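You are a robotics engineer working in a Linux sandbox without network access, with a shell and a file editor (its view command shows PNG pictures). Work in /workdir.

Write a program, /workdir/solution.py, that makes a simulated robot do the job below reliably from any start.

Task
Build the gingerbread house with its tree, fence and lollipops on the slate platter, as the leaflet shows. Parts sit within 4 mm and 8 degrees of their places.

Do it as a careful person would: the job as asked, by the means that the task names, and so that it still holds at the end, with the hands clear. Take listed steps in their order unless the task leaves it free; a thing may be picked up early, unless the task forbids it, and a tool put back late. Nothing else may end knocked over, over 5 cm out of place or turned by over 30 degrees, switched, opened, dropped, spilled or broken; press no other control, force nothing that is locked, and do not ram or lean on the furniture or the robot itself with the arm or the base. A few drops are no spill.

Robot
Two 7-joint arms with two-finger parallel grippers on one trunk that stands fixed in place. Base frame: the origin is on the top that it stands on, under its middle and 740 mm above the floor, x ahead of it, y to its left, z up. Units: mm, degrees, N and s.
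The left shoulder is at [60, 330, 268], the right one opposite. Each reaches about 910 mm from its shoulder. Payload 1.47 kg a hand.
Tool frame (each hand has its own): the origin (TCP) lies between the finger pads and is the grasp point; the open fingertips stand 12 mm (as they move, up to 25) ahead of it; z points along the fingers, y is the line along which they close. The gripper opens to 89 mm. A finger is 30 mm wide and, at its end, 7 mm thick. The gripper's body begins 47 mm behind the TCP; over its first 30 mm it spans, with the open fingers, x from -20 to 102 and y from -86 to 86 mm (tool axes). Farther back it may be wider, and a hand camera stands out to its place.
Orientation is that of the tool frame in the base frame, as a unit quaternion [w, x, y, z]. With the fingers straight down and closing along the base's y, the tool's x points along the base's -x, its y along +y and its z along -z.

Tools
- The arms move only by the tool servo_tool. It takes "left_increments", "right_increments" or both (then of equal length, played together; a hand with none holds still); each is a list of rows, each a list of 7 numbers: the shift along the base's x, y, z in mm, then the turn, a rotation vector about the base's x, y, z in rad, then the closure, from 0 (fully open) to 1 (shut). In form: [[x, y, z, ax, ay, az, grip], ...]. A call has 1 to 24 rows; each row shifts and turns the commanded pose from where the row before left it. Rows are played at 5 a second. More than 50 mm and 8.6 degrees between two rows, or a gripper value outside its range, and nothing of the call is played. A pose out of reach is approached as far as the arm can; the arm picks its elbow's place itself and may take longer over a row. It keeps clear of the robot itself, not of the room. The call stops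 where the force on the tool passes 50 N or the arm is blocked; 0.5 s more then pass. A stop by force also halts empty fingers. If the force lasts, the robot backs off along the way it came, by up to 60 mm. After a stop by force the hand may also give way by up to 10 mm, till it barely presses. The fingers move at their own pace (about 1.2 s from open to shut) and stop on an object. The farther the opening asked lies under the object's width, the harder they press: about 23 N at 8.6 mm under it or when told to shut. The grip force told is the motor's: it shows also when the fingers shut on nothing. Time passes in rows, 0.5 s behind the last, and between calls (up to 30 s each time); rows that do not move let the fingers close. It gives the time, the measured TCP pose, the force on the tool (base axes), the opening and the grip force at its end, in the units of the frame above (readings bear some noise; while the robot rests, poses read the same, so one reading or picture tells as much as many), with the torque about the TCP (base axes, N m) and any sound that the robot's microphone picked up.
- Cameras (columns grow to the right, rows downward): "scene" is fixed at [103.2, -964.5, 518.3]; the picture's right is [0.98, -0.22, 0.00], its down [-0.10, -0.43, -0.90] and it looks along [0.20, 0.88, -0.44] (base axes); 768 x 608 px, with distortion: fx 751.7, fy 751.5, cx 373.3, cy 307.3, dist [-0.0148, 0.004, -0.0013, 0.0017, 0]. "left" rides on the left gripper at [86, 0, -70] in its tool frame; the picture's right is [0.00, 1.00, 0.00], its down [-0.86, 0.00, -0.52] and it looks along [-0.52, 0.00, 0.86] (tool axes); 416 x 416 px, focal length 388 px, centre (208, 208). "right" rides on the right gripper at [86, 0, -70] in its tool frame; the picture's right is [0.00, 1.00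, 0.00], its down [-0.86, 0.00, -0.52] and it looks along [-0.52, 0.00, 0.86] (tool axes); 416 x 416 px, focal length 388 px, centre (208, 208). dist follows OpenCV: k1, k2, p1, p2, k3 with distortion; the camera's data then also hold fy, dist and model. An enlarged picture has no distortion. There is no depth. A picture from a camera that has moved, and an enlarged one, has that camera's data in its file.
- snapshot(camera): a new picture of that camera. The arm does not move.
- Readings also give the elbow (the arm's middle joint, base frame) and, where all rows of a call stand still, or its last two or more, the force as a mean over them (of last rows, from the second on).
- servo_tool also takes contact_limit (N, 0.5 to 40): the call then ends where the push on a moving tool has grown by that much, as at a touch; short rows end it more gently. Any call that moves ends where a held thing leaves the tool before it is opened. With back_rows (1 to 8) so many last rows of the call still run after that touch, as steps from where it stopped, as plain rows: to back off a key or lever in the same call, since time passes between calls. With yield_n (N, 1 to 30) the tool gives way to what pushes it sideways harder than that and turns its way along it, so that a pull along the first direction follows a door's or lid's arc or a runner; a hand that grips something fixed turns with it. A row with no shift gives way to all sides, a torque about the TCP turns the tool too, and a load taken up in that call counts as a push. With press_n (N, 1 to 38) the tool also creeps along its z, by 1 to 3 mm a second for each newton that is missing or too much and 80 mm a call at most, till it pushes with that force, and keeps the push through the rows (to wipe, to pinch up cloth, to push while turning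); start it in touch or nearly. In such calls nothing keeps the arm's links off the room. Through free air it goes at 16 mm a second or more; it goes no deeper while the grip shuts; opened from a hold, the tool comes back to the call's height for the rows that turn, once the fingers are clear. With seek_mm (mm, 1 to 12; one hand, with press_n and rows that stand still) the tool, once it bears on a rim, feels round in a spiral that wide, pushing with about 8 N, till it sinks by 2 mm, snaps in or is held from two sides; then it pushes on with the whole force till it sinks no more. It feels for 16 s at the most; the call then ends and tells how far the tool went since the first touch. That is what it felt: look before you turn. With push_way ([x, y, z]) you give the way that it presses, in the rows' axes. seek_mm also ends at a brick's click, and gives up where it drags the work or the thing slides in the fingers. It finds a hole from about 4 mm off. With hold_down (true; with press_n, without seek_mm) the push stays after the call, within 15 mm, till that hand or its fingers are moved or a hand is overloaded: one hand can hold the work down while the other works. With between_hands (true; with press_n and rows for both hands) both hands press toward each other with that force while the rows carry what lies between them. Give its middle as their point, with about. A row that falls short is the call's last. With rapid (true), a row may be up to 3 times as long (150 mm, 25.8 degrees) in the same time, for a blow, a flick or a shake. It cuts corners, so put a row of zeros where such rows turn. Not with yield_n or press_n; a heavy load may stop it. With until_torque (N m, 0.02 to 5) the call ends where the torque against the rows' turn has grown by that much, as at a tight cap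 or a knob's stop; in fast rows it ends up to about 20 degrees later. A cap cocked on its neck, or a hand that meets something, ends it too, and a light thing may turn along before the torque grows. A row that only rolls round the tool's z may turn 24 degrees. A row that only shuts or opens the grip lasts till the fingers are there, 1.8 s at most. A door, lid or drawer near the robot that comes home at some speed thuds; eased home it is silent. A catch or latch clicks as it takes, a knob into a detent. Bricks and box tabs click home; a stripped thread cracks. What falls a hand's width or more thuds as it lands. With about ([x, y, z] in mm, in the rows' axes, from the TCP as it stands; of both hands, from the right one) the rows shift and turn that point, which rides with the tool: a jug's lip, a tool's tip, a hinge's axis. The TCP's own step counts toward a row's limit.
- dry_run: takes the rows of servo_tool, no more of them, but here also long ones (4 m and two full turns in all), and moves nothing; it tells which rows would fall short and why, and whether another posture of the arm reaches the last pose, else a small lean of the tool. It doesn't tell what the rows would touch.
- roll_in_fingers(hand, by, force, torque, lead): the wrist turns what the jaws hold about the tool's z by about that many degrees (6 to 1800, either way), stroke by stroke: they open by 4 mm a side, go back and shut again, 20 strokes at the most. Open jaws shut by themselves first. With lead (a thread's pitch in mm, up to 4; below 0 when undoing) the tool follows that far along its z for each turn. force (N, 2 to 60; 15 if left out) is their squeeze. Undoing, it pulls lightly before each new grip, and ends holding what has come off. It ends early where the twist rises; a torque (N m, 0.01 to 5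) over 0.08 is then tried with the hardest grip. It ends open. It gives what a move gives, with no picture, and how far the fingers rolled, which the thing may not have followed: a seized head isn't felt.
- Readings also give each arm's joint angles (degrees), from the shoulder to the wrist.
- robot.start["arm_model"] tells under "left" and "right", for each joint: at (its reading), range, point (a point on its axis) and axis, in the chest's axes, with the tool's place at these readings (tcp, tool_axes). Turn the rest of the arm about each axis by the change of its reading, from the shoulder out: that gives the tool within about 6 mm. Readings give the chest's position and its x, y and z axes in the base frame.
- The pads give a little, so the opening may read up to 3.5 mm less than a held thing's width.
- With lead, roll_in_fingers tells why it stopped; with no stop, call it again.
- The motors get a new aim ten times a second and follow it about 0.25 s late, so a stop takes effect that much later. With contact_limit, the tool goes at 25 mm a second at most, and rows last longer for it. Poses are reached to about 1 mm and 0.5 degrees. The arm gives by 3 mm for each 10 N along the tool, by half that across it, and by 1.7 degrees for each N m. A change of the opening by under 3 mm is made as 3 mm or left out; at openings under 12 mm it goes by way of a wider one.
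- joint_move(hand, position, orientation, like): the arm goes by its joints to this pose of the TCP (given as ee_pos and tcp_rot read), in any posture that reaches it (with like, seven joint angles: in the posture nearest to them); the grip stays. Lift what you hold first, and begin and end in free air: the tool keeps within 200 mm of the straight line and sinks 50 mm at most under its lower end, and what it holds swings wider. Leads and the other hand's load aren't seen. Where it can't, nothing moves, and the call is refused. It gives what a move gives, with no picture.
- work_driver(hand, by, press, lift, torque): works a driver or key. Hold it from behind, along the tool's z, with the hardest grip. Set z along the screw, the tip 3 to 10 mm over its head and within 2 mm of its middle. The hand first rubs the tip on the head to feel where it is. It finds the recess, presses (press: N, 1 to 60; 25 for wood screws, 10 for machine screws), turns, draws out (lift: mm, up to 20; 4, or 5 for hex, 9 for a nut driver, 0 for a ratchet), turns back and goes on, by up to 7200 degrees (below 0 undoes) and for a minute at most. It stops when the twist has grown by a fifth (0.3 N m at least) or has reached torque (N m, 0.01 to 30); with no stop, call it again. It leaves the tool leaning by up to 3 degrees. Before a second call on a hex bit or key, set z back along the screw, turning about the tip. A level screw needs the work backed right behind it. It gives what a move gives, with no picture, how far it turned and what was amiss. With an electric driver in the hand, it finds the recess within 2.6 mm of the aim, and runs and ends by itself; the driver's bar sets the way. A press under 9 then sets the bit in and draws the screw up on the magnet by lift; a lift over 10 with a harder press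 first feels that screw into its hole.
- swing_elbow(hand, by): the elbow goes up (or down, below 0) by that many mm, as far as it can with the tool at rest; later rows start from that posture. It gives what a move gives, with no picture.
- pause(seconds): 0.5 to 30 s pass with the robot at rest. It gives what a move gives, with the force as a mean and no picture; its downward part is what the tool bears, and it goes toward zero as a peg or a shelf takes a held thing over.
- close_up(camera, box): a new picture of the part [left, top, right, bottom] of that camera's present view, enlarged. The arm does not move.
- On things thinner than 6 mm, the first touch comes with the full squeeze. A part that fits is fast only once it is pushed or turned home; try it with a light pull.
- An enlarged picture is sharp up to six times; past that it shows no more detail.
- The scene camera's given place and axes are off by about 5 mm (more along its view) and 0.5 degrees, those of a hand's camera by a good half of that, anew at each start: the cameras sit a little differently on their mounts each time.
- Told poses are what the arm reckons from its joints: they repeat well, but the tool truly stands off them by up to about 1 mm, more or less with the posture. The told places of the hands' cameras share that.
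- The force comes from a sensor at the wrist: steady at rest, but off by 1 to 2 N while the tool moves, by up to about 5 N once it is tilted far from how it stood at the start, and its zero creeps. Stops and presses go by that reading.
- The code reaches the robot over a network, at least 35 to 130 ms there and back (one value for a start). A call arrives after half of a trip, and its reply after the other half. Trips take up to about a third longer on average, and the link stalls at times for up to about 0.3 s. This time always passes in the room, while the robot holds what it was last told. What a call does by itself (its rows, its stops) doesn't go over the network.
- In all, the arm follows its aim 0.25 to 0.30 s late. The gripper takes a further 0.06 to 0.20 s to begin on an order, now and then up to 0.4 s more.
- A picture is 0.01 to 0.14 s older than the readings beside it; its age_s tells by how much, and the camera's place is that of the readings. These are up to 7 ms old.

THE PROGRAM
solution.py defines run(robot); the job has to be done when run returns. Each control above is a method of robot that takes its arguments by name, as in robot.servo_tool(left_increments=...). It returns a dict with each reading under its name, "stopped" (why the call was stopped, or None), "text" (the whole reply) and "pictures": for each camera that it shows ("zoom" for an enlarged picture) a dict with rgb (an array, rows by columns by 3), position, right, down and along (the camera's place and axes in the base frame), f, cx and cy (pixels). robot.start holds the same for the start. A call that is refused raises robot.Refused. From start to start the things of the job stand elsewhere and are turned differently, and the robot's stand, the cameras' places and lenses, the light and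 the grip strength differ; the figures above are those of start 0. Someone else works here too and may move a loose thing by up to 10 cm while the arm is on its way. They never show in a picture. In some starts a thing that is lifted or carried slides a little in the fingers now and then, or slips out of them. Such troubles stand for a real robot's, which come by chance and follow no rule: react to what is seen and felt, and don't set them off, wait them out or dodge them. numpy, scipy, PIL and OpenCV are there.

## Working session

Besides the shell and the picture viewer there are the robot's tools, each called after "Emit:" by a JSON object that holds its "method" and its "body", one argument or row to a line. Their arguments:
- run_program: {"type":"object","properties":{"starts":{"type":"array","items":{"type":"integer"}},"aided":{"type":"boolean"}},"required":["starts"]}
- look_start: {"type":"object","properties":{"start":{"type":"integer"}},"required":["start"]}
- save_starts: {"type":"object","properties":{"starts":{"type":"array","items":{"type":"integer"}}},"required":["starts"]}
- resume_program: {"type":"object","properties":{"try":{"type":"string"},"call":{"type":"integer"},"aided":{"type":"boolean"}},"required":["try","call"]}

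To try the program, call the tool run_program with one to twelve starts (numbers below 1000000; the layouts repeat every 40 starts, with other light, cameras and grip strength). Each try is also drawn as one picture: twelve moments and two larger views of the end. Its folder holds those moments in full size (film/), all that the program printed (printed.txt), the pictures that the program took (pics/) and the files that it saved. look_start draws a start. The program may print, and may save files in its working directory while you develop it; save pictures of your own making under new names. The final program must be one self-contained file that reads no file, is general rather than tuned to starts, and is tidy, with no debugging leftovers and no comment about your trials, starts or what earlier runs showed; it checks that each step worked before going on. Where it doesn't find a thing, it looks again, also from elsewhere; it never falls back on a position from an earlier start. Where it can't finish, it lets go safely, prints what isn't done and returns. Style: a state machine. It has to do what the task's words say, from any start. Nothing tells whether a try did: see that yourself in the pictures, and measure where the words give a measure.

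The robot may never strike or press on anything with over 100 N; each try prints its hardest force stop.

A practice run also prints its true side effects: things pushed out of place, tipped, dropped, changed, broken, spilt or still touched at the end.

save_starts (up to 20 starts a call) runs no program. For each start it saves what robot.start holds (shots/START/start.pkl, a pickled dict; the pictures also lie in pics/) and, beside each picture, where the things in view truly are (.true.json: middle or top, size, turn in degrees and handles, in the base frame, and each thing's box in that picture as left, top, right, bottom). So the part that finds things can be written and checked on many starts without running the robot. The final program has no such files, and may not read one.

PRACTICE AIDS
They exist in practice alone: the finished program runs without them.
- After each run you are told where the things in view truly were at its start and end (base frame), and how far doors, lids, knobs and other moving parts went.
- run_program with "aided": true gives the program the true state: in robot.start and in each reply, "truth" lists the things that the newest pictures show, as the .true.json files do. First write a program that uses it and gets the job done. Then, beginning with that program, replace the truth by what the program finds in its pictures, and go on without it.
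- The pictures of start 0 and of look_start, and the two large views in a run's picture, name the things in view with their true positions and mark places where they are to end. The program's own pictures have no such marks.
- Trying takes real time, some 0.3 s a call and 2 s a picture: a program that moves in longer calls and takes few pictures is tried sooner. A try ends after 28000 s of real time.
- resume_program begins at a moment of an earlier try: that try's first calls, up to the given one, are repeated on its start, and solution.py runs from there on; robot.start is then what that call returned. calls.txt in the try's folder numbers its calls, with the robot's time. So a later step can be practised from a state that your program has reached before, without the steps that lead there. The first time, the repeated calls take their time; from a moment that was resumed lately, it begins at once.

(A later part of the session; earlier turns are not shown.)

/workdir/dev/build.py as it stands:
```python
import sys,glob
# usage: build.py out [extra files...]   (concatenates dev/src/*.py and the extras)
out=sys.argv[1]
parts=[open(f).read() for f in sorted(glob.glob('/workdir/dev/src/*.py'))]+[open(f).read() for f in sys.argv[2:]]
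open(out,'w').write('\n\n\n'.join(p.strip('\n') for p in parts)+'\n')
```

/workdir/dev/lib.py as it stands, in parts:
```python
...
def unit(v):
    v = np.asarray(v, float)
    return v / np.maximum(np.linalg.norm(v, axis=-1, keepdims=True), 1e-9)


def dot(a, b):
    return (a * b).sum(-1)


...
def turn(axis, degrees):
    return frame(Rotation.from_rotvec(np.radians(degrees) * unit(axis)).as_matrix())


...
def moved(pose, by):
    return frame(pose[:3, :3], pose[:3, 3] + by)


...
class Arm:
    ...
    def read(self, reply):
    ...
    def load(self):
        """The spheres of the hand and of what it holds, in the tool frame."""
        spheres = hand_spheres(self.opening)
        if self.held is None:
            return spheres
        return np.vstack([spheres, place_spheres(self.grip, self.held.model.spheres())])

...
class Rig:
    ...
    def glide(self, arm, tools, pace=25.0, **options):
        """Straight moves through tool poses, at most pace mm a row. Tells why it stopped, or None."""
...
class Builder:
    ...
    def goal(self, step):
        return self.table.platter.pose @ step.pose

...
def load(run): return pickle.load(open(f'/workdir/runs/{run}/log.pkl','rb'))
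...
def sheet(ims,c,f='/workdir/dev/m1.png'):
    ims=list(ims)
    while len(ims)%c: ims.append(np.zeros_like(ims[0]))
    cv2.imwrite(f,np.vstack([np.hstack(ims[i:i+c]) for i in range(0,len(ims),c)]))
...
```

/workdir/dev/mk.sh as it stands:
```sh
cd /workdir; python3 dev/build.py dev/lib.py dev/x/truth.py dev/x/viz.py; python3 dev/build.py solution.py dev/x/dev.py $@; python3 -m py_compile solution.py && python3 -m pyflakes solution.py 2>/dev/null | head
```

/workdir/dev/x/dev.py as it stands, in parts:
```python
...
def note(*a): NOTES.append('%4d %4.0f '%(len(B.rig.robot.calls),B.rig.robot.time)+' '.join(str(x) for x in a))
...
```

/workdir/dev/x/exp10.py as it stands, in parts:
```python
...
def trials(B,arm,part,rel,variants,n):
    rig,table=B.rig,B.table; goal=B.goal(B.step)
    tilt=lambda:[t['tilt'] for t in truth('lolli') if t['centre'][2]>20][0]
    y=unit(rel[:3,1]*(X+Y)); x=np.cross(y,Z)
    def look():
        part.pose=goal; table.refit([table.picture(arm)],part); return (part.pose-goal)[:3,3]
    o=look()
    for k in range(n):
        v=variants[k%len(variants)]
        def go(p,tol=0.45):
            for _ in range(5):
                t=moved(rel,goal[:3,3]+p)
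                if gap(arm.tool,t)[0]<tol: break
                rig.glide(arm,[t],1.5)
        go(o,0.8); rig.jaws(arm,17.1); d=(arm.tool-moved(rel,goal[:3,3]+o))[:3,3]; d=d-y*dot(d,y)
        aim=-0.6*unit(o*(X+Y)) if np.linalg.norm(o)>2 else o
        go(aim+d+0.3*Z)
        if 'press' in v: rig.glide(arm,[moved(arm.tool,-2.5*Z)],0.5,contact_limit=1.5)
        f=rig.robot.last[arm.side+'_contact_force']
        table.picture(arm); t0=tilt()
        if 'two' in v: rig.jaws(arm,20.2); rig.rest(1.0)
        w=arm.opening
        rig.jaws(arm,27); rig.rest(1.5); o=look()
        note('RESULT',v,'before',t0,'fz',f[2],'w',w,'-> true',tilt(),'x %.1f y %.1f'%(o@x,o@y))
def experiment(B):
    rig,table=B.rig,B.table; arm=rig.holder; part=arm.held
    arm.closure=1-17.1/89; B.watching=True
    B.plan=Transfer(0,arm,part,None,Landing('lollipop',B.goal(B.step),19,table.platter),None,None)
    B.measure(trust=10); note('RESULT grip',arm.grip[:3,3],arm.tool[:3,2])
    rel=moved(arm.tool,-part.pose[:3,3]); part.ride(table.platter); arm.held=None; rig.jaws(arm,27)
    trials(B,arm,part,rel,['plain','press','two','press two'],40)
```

```bash
cd /workdir/dev; python3 - <<'E'
s=open('x/exp10.py').read()
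a=s.index("        aim=-0.6"); b=s.index("        f=rig.robot")
s=s[:a]+'''        u=-unit(o*(X+Y)) if np.linalg.norm(o)>2 else x
        if v[0]=='x': u=x*np.sign(u@x); go(d+0.3*Z-u,0.7)
        if v[0]=='y': u=y*np.sign(u@y); go(d+0.3*Z-u,0.7)
        go(d+0.3*Z+u*(float(v[1:4])-1.5),0.6)
        for _ in range(3):
            t=moved(rel,goal[:3,3]+d+u*float(v[1:4])-0.2*Z)
            if dot((t-arm.tool)[:3,3],u)<0.4: break
            rig.glide(arm,[t],0.5)
        bb=(arm.tool-moved(rel,goal[:3,3]+d))[:3,3]
'''+s[b:]
s=s.replace("'fz',f[2],'w',w,","'b',np.array([bb@u,bb@np.cross(Z,u),bb[2]]),'u %.1f %.1f'%(u@x,u@y),").replace("'x %.1f y %.1f'%(o@x,o@y)","'along %.1f side %.1f'%(o@u,o@np.cross(Z,u))").replace("['plain','press','two','press two'],40","['o3.0','x3.0','o3.8','x3.8','y3.0','y3.8'],42")
open('x/exp11.py','w').write(s)
E
sh mk.sh dev/x/exp11.py
```

```text
(no output)
```

Emit:
{"method": "resume_program", "body": {
  "try": "025_start4",
  "call": 477,
  "aided": true
}}

```text
start 4: the program ran to its end; ended at 1453 s after 551 calls; force stops 0; side effects: none; picture: runs/030_start4/film.png
truly, at the start (base frame, mm): slate platter middle [370.0, -110.0, 12.0], turned -90.0 degrees; gingerbread side wall middle [331.0, 145.0, 36.0], turned -105.0 degrees; gingerbread side wall middle [368.0, 136.0, 36.0], turned -105.0 degrees; gingerbread door gable middle [405.0, 126.0, 52.0], turned -105.0 degrees; gingerbread back gable middle [441.0, 116.0, 52.0], turned -105.0 degrees; gingerbread roof panel middle [186.0, -233.0, 11.0], turned 122.0 degrees; striped candy stick middle [243.0, -73.0, 12.0], turned -9.0 degrees; forked tree biscuit middle [424.0, -332.0, 37.0], turned -90.0 degrees; pointed tree biscuit middle [462.0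, -332.0, 45.0], turned -90.0 degrees; fence biscuit middle [386.0, -332.0, 26.0], turned -90.0 degrees; orange lollipop middle [314.0, -418.0, 6.0], turned 22.0 degrees; orange lollipop middle [474.0, -234.0, 6.0], turned -127.0 degrees; gingerbread leaflet middle [628.0, -65.0, 133.0], turned -90.0 degrees; wall biscuit holder middle [386.0, 131.0, 9.0], turned -105.0 degrees; garden biscuit holder middle [405.0, -332.0, 12.0], turned -90.0 degrees; stick rest middle [243.0, -73.0, 6.0], turned -99.0 degrees
truly, at the end (base frame, mm): slate platter middle [370.0, -110.0, 12.0], turned -90.0 degrees; gingerbread side wall middle [388.0, -101.0, 40.0], turned 180.0 degrees; gingerbread side wall middle [388.0, -29.0, 40.0], turned 180.0 degrees; gingerbread door gable middle [353.0, -64.0, 56.0], turned -90.0 degrees; gingerbread back gable middle [424.0, -64.0, 56.0], turned -90.0 degrees; gingerbread roof panel middle [388.0, -33.0, 90.0], turned -90.0 degrees; gingerbread roof panel middle [389.0, -96.0, 90.0], turned -90.0 degrees; striped candy stick middle [388.0, -64.0, 107.0], turned -90.0 degrees; forked tree biscuit middle [405.0, -188.0, 41.0], turned -89.0 degrees; pointed tree biscuit middle [404.0, -189.0, 49.0], turned 1.0 degrees; fence biscuit middle [318.0, -185.0, 30.0], turned -89.0 degrees; orange lollipop middle [309.0, -24.0, 38.0], turned 21.0 degrees; orange lollipop middle [474.0, -234.0, 6.0], turned -127.0 degrees; stick rest middle [243.0, -73.0, 6.0], turned -99.0 degrees; wall biscuit holder middle [386.0, 131.0, 9.0], turned -104.0 degrees; orange biscuit cutter middle [295.0, 270.0, 16.0], turned -21.0 degrees
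```

```bash
cd /workdir; grep -E "RESULT|PRINT" runs/030_start4/notes.txt | cut -c18- | sort -s -k1,1
```

```text
grip [10.6 -0.  16.1] [ 0.4 -0.6 -0.7]
o3.0 before 5 b [ 3.4 -0.1 -0.2] u 1.0 0.0 -> true 5 along 3.1 side -0.5
o3.0 before 5 b [ 3.3 -0.2 -0.3] u 0.0 1.0 -> true 4 along 2.8 side -0.3
o3.0 before 5 b [3.3 0.1 0.3] u 0.1 1.0 -> true 5 along 3.2 side 0.2
o3.0 before 4 b [ 3.   0.2 -0.2] u 0.1 1.0 -> true 4 along 2.7 side 0.3
o3.0 before 5 b [3.5 0.2 0.3] u -0.0 -1.0 -> true 9 along 6.1 side -0.2
o3.0 before 4 b [3.3 0.3 0.4] u -0.0 1.0 -> true 4 along 3.0 side 0.3
o3.0 before 4 b [ 3.  -0.8  0.3] u 0.1 1.0 -> true 4 along 2.8 side -0.4
o3.8 before 5 b [ 3.5 -0.4 -0. ] u 1.0 0.0 -> true 6 along 3.5 side -0.5
o3.8 before 7 b [ 4.5  0.1 -0.1] u 1.0 0.0 -> true 9 along 5.6 side -0.5
o3.8 before 5 b [ 3.8  0.2 -0.4] u -1.0 0.0 -> true 9 along 6.1 side 0.6
o3.8 before 6 b [ 3.7 -0.3 -0.1] u 1.0 -0.1 -> true 9 along 5.6 side -0.7
o3.8 before 5 b [ 3.7 -0.8 -0.3] u -0.9 0.5 -> true 9 along 6.2 side 1.5
o3.8 before 5 b [ 3.8 -0.5 -0.6] u -1.0 0.1 -> true 8 along 5.3 side 1.1
o3.8 before 7 b [ 4.6 -0.2 -0.1] u 1.0 0.1 -> true 9 along 5.8 side -0.5
x3.0 before 4 b [ 3.3 -0.5 -0.2] u -1.0 -0.0 -> true 4 along 3.0 side 0.1
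x3.0 before 3 b [ 2.8  0.1 -0.4] u -1.0 -0.0 -> true 3 along 2.7 side 0.1
x3.0 before 5 b [3.4 0.1 0.1] u 1.0 0.0 -> true 9 along 5.7 side -0.1
x3.0 before 4 b [ 3.   0.4 -0.1] u -1.0 -0.0 -> true 9 along 6.0 side -0.8
x3.0 before 4 b [ 3.2 -0.2 -0.2] u 1.0 0.0 -> true 10 along 5.4 side -2.8
x3.0 before 4 b [ 3.1  0.3 -0.1] u 1.0 0.0 -> true 9 along 5.9 side -0.4
x3.0 before 4 b [2.7 0.1 0.4] u -1.0 -0.0 -> true 9 along 6.3 side 0.5
x3.8 before 6 b [ 4.4  0.3 -0.5] u -1.0 -0.0 -> true 6 along 4.1 side 0.2
x3.8 before 6 b [ 4.2  0.1 -0.4] u -1.0 -0.0 -> true 10 along 6.5 side 0.5
x3.8 before 6 b [ 4.  -0.4 -0.5] u 1.0 0.0 -> true 6 along 3.7 side -0.6
x3.8 before 5 b [ 3.7 -0.4  0.4] u -1.0 -0.0 -> true 9 along 6.2 side -0.3
x3.8 before 7 b [ 4.4  1.1 -0.1] u 1.0 0.0 -> true 9 along 5.6 side -0.3
x3.8 before 6 b [ 4.1  0.1 -0.6] u 1.0 0.0 -> true 9 along 5.5 side -1.1
x3.8 before 5 b [ 3.9  0.  -0.2] u -1.0 -0.0 -> true 9 along 6.5 side 0.3
y3.0 before 6 b [ 4.3 -0.1  0.2] u 0.0 1.0 -> true 9 along 5.7 side -0.2
y3.0 before 4 b [ 3.1 -0.3 -0.6] u 0.0 1.0 -> true 5 along 3.0 side -1.0
y3.0 before 4 b [ 2.9 -0.2  0.1] u 0.0 1.0 -> true 5 along 3.0 side -0.4
y3.0 before 4 b [ 3.3 -0.3 -0.1] u -0.0 -1.0 -> true 4 along 3.3 side -0.0
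y3.0 before 5 b [ 3.6 -1.   0.1] u 0.0 1.0 -> true 5 along 3.1 side -1.2
y3.0 before 4 b [ 2.8 -0.7 -0.3] u 0.0 1.0 -> true 4 along 3.1 side -0.2
y3.0 before 3 b [2.7 0.2 0.4] u 0.0 1.0 -> true 3 along 2.3 side -0.3
y3.8 before 6 b [3.8 0.1 0.3] u -0.0 -1.0 -> true 9 along 6.2 side -0.1
y3.8 before 7 b [ 4.8 -0.6 -0.2] u -0.0 -1.0 -> true 9 along 6.3 side -0.4
y3.8 before 6 b [ 4.  -0.8 -0.4] u -0.0 -1.0 -> true 9 along 6.1 side -0.8
y3.8 before 7 b [ 4.7 -0.2 -0.6] u 0.0 1.0 -> true 9 along 5.8 side -0.1
y3.8 before 5 b [3.6 0.1 0.1] u -0.0 -1.0 -> true 6 along 4.0 side 0.0
y3.8 before 5 b [ 3.5 -0.5 -0.3] u -0.0 -1.0 -> true 9 along 6.2 side -0.4
y3.8 before 8 b [ 5.1  0.5 -0.4] u -0.0 -1.0 -> true 9 along 6.2 side -0.7
```

```bash
cd /workdir/dev; python3 - <<'E'
s=open('x/exp11.py').read()
s=s.replace("['o3.0','x3.0','o3.8','x3.8','y3.0','y3.8'],42","['y1.9','y2.3','y2.7'],48")
s=s.replace("        v=variants[k%len(variants)]\n","""        v=variants[k%len(variants)]
        if k and k%12==0:
            rel=turn(Z,-11)@rel; y=unit(rel[:3,1]*(X+Y)); x=np.cross(y,Z); rig.glide(arm,[moved(rel,goal[:3,3]+o)],1.5)
""").replace("u=y*np.sign(u@y); go(d+0.3*Z-u,0.7)","u=y*(-1)**(k//3); go(d+0.3*Z-u,0.7)").replace("note('RESULT',v,","note('RESULT',v,k//12,")
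open('x/exp11.py','w').write(s)
E
sh mk.sh dev/x/exp11.py
```

```text
(no output)
```

Emit:
{"method": "resume_program", "body": {
  "try": "025_start4",
  "call": 477,
  "aided": true
}}

```text
start 4: the program ran to its end; ended at 1545 s after 645 calls; force stops 0; side effects: none; picture: runs/031_start4/film.png
truly, at the start (base frame, mm): slate platter middle [370.0, -110.0, 12.0], turned -90.0 degrees; gingerbread side wall middle [331.0, 145.0, 36.0], turned -105.0 degrees; gingerbread side wall middle [368.0, 136.0, 36.0], turned -105.0 degrees; gingerbread door gable middle [405.0, 126.0, 52.0], turned -105.0 degrees; gingerbread back gable middle [441.0, 116.0, 52.0], turned -105.0 degrees; gingerbread roof panel middle [186.0, -233.0, 11.0], turned 122.0 degrees; striped candy stick middle [243.0, -73.0, 12.0], turned -9.0 degrees; forked tree biscuit middle [424.0, -332.0, 37.0], turned -90.0 degrees; pointed tree biscuit middle [462.0, -332.0, 45.0], turned -90.0 degrees; fence biscuit middle [386.0, -332.0, 26.0], turned -90.0 degrees; orange lollipop middle [314.0, -418.0, 6.0], turned 22.0 degrees; orange lollipop middle [474.0, -234.0, 6.0], turned -127.0 degrees; gingerbread leaflet middle [628.0, -65.0, 133.0], turned -90.0 degrees; wall biscuit holder middle [386.0, 131.0, 9.0], turned -105.0 degrees; garden biscuit holder middle [405.0, -332.0, 12.0], turned -90.0 degrees; stick rest middle [243.0, -73.0, 6.0], turned -99.0 degrees
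truly, at the end (base frame, mm): slate platter middle [370.0, -110.0, 12.0], turned -90.0 degrees; gingerbread side wall middle [388.0, -101.0, 40.0], turned 180.0 degrees; gingerbread side wall middle [388.0, -29.0, 40.0], turned 180.0 degrees; gingerbread door gable middle [353.0, -64.0, 56.0], turned -90.0 degrees; gingerbread back gable middle [424.0, -64.0, 56.0], turned -90.0 degrees; gingerbread roof panel middle [388.0, -33.0, 90.0], turned -90.0 degrees; gingerbread roof panel middle [389.0, -96.0, 90.0], turned -90.0 degrees; striped candy stick middle [388.0, -64.0, 107.0], turned -90.0 degrees; forked tree biscuit middle [405.0, -188.0, 41.0], turned -89.0 degrees; pointed tree biscuit middle [404.0, -189.0, 49.0], turned 1.0 degrees; fence biscuit middle [318.0, -185.0, 30.0], turned -89.0 degrees; orange lollipop middle [309.0, -25.0, 38.0], turned 28.0 degrees; orange lollipop middle [474.0, -234.0, 6.0], turned -127.0 degrees; stick rest middle [243.0, -73.0, 6.0], turned -99.0 degrees; wall biscuit holder middle [386.0, 131.0, 9.0], turned -104.0 degrees; orange biscuit cutter middle [295.0, 270.0, 16.0], turned -21.0 degrees
```

```bash
cd /workdir; grep -E "RESULT|PRINT" runs/031_start4/notes.txt | cut -c18- | sort -s -k1,1
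```

```text
grip [10.6 -0.  16.1] [ 0.4 -0.6 -0.7]
y1.9 0 before 1 b [1.5 0.6 0.3] u 0.0 1.0 -> true 6 along -3.1 side -2.3
y1.9 0 before 2 b [ 1.8 -0.3 -0. ] u -0.0 -1.0 -> true 4 along 2.9 side -0.3
y1.9 0 before 2 b [ 2.  -0.1  0.3] u 0.0 1.0 -> true 9 along 5.4 side -1.7
y1.9 0 before 2 b [ 1.6 -0.3  0.1] u -0.0 -1.0 -> true 2 along 1.3 side -0.6
y1.9 1 before 2 b [ 2.3 -0.4 -0. ] u -0.0 1.0 -> true 3 along 1.9 side -1.1
y1.9 1 before 3 b [2.1 0.1 0.2] u 0.0 -1.0 -> true 3 along 2.5 side 0.2
y1.9 1 before 3 b [ 2.5 -0.  -0.1] u -0.0 1.0 -> true 3 along 2.1 side -0.1
y1.9 1 before 3 b [ 2.3 -0.  -0. ] u 0.0 -1.0 -> true 9 along 6.0 side -0.2
y1.9 2 before 2 b [ 2.2 -0.3  0. ] u -0.0 1.0 -> true 2 along 1.7 side 0.4
y1.9 2 before 3 b [ 2.2  0.6 -0.1] u 0.0 -1.0 -> true 4 along 2.9 side 0.9
y1.9 2 before 2 b [1.9 0.1 0.4] u -0.0 1.0 -> true 2 along 1.9 side 0.0
y1.9 2 before 2 b [1.6 0.3 0.1] u 0.0 -1.0 -> true 2 along 1.6 side -0.1
y1.9 3 before 1 b [ 1.8 -0.   0.2] u 0.0 1.0 -> true 2 along 1.8 side -0.8
y1.9 3 before 3 b [2.2 0.3 0.4] u -0.0 -1.0 -> true 3 along 1.9 side 0.4
y1.9 3 before 1 b [ 1.7  0.1 -0.3] u 0.0 1.0 -> true 3 along 2.2 side 1.3
y1.9 3 before 4 b [ 2.5  0.3 -0.2] u -0.0 -1.0 -> true 10 along 6.1 side 0.9
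y2.3 0 before 2 b [ 2.1 -0.3  0. ] u 0.0 1.0 -> true 10 along 1.0 side -6.0
y2.3 0 before 5 b [ 3.   0.3 -0.3] u -0.0 -1.0 -> true 5 along 3.4 side -0.2
y2.3 0 before 4 b [ 2.7 -0.3 -0.3] u 0.0 1.0 -> true 10 along 5.7 side -2.7
y2.3 0 before 3 b [2.2 0.3 0.2] u -0.0 -1.0 -> true 3 along 2.6 side -0.2
y2.3 1 before 2 b [ 2.1  0.2 -0.1] u -0.0 1.0 -> true 3 along 2.2 side -0.3
y2.3 1 before 3 b [2.3 0.2 0.1] u 0.0 -1.0 -> true 3 along 2.2 side 0.3
y2.3 1 before 3 b [ 2.6  0.1 -0.2] u -0.0 1.0 -> true 3 along 2.3 side 0.3
y2.3 1 before 3 b [ 2.2 -0.4  0.2] u 0.0 -1.0 -> true 3 along 2.5 side -0.5
y2.3 2 before 3 b [ 2.5 -0.   0.3] u -0.0 1.0 -> true 3 along 2.2 side -0.1
y2.3 2 before 4 b [2.6 1.  0.1] u 0.0 -1.0 -> true 5 along 3.2 side 1.3
y2.3 2 before 3 b [ 2.3  0.1 -0.1] u -0.0 1.0 -> true 4 along 2.9 side 0.4
y2.3 2 before 4 b [ 2.1 -0.5 -0. ] u 0.0 -1.0 -> true 10 along 5.7 side 2.4
y2.3 3 before 2 b [ 2.4 -0.4  0. ] u 0.0 1.0 -> true 3 along 2.1 side 1.3
y2.3 3 before 3 b [ 2.5 -0.2  0.2] u -0.0 -1.0 -> true 4 along 2.3 side 0.2
y2.3 3 before 3 b [ 2.6  0.4 -0.6] u 0.0 1.0 -> true 3 along 2.5 side 0.5
y2.3 3 before 3 b [ 2.   0.3 -0.1] u -0.0 -1.0 -> true 3 along 2.3 side 0.3
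y2.7 0 before 4 b [ 2.8 -0.4  0.3] u 0.0 1.0 -> true 4 along 3.0 side 0.1
y2.7 0 before 4 b [ 2.7 -0.2  0.2] u -0.0 -1.0 -> true 5 along 3.2 side -0.6
y2.7 0 before 3 b [ 2.3  1.  -0.2] u 0.0 1.0 -> true 5 along 2.9 side 1.6
y2.7 0 before 5 b [ 3.4  0.1 -0.4] u -0.0 -1.0 -> true 10 along 6.2 side 0.5
y2.7 1 before 3 b [ 2.6 -0.1  0.1] u -0.0 1.0 -> true 3 along 2.3 side -0.2
y2.7 1 before 4 b [ 2.5 -0.5  0.2] u 0.0 -1.0 -> true 4 along 3.1 side -0.1
y2.7 1 before 4 b [ 3.  -0.8  0.3] u -0.0 1.0 -> true 4 along 2.8 side -0.9
y2.7 1 before 5 b [ 3.  -0.9  0. ] u 0.0 -1.0 -> true 8 along 5.3 side -1.4
y2.7 2 before 3 b [2.6 0.1 0.2] u -0.0 1.0 -> true 3 along 2.4 side 0.3
y2.7 2 before 5 b [ 3.6 -0.2 -0.3] u 0.0 -1.0 -> true 10 along 6.2 side -1.1
y2.7 2 before 4 b [3.2 0.5 0.3] u -0.0 1.0 -> true 4 along 2.7 side -0.4
y2.7 2 before 4 b [ 2.7  0.4 -0.3] u 0.0 -1.0 -> true 10 along 6.0 side 0.9
y2.7 3 before 4 b [ 3.6 -0.2 -0.1] u 0.0 1.0 -> true 4 along 3.0 side -0.0
y2.7 3 before 4 b [2.6 1.  0.2] u -0.0 -1.0 -> true 10 along 6.0 side 0.7
y2.7 3 before 3 b [ 2.7 -0.2  0.1] u 0.0 1.0 -> true 2 along 2.2 side -0.2
y2.7 3 before 5 b [3.1 0.7 0.3] u -0.0 -1.0 -> true 10 along 5.8 side 0.7
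```

```bash
cd /workdir/dev; sed -n 1,24p ../runs/028_start4/notes.txt | cut -c1-200; python3 - <<'E'
from lib import *
D=load('028_start4'); ims=[]
for i in range(0,12):
    im=D['log'][i]['picture']['rgb'][:,:,::-1].copy(); cv2.putText(im,str(i)+D['log'][i]['side'],(3,14),0,0.5,(255,255,0),1); ims.append(im)
sheet(ims,4)
E
```

```text
   6  842    fit#0 [0, 1] P m0.70/301 [0.1 0.1] | lollipo m0.68/82 [ 2.   0.4 -1.5] [ 0. -0.  0.] 
   6  842    stem margin 1.5 turned 4.6
  10  851    fit#1 [0, 1, 2] P m0.67/358 [0.1 0.2] | lollipo m0.74/115 [ 1.6  0.1 -1.8] [ 0. -0.  0.] 
  10  851    stem margin 6.1 turned 3.3
  15  857    fit#2 [3, 4] P m0.39/193 [ 0.6 -0.2] | lollipo m0.83/80 [ 1.2 -0.4 -0.3] [-0. -0. -0.] 
  18  862    fit#3 [3, 4, 5] P m0.61/386 [ 0.8 -0.2] | lollipo m0.91/106 [ 0.7 -0.3 -0.1] [-0. -0. -0.] 
  18  862    stem margin 16.7 turned 1.3
  23  870    fit#4 [6, 7] P m0.56/325 [0.3 0.1] | lollipo m0.82/65 [-0.3 -0.2  0.5] [ 0. -0.  0.] 
  23  870    stem margin 11.8 turned 1.2
  23  870 insert open 18.4 squeeze 2.2 misfit 1.2 1.2 cpu 1
  32  881    fit#5 [9, 10] P m0.57/351 [ 0. -0.] | lollipo m0.84/94 [ 0.1  0.  -0.1] [-0.   0.4  0. ] 
  32  881 RESULT ('aligned', [1]) ('in', [0]) ('bal', [0]) -> true [0] misfit 0.2 0.4 m0.84/94
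  40  891    fit#6 [11, 12] P m0.77/345 [-0.7 -0.2] | lollipo m0.88/49 [0.2 0.1 0.3] [-0.  0.  0.] 
  40  891    stem margin 2.0 turned 4.6
  43  896    fit#7 [11, 12, 13] P m0.72/405 [-0.7 -0.1] | lollipo m0.81/82 [ 0.8 -0.  -1. ] [-0. -0. -0.] 
  43  896    stem margin 7.0 turned 2.2
  48  901    fit#8 [14, 15] P m0.64/262 [-0.1 -0.1] | lollipo m0.64/81 [ 0. -0. -0.] [ 0.  0. -0.] 
  48  901    stem margin 3.9 turned 0.2
  51  907    fit#9 [14, 15, 16] P m0.69/343 [-0.2 -0. ] | lollipo m0.80/134 [-0.1  0.   0.1] [-0. -0. -0.] 
  51  907    stem margin 8.5 turned 1.5
  56  914    fit#10 [17, 18] P m0.68/232 [0.  0.1] | lollipo m0.82/100 [-0.1  0.2  0.1] [-0. -0. -0.] 
  56  914    stem margin 7.6 turned 1.6
  56  914 insert open 18.4 squeeze 2.7 misfit 0.9 1.8 cpu 1
  68  929    fit#11 [20, 21] P m0.73/279 [ 0.  -0.1] | lollipo m0.93/118 [-1.7  0.4  0.1] [-1.2 -4.8 -0. ] 
```

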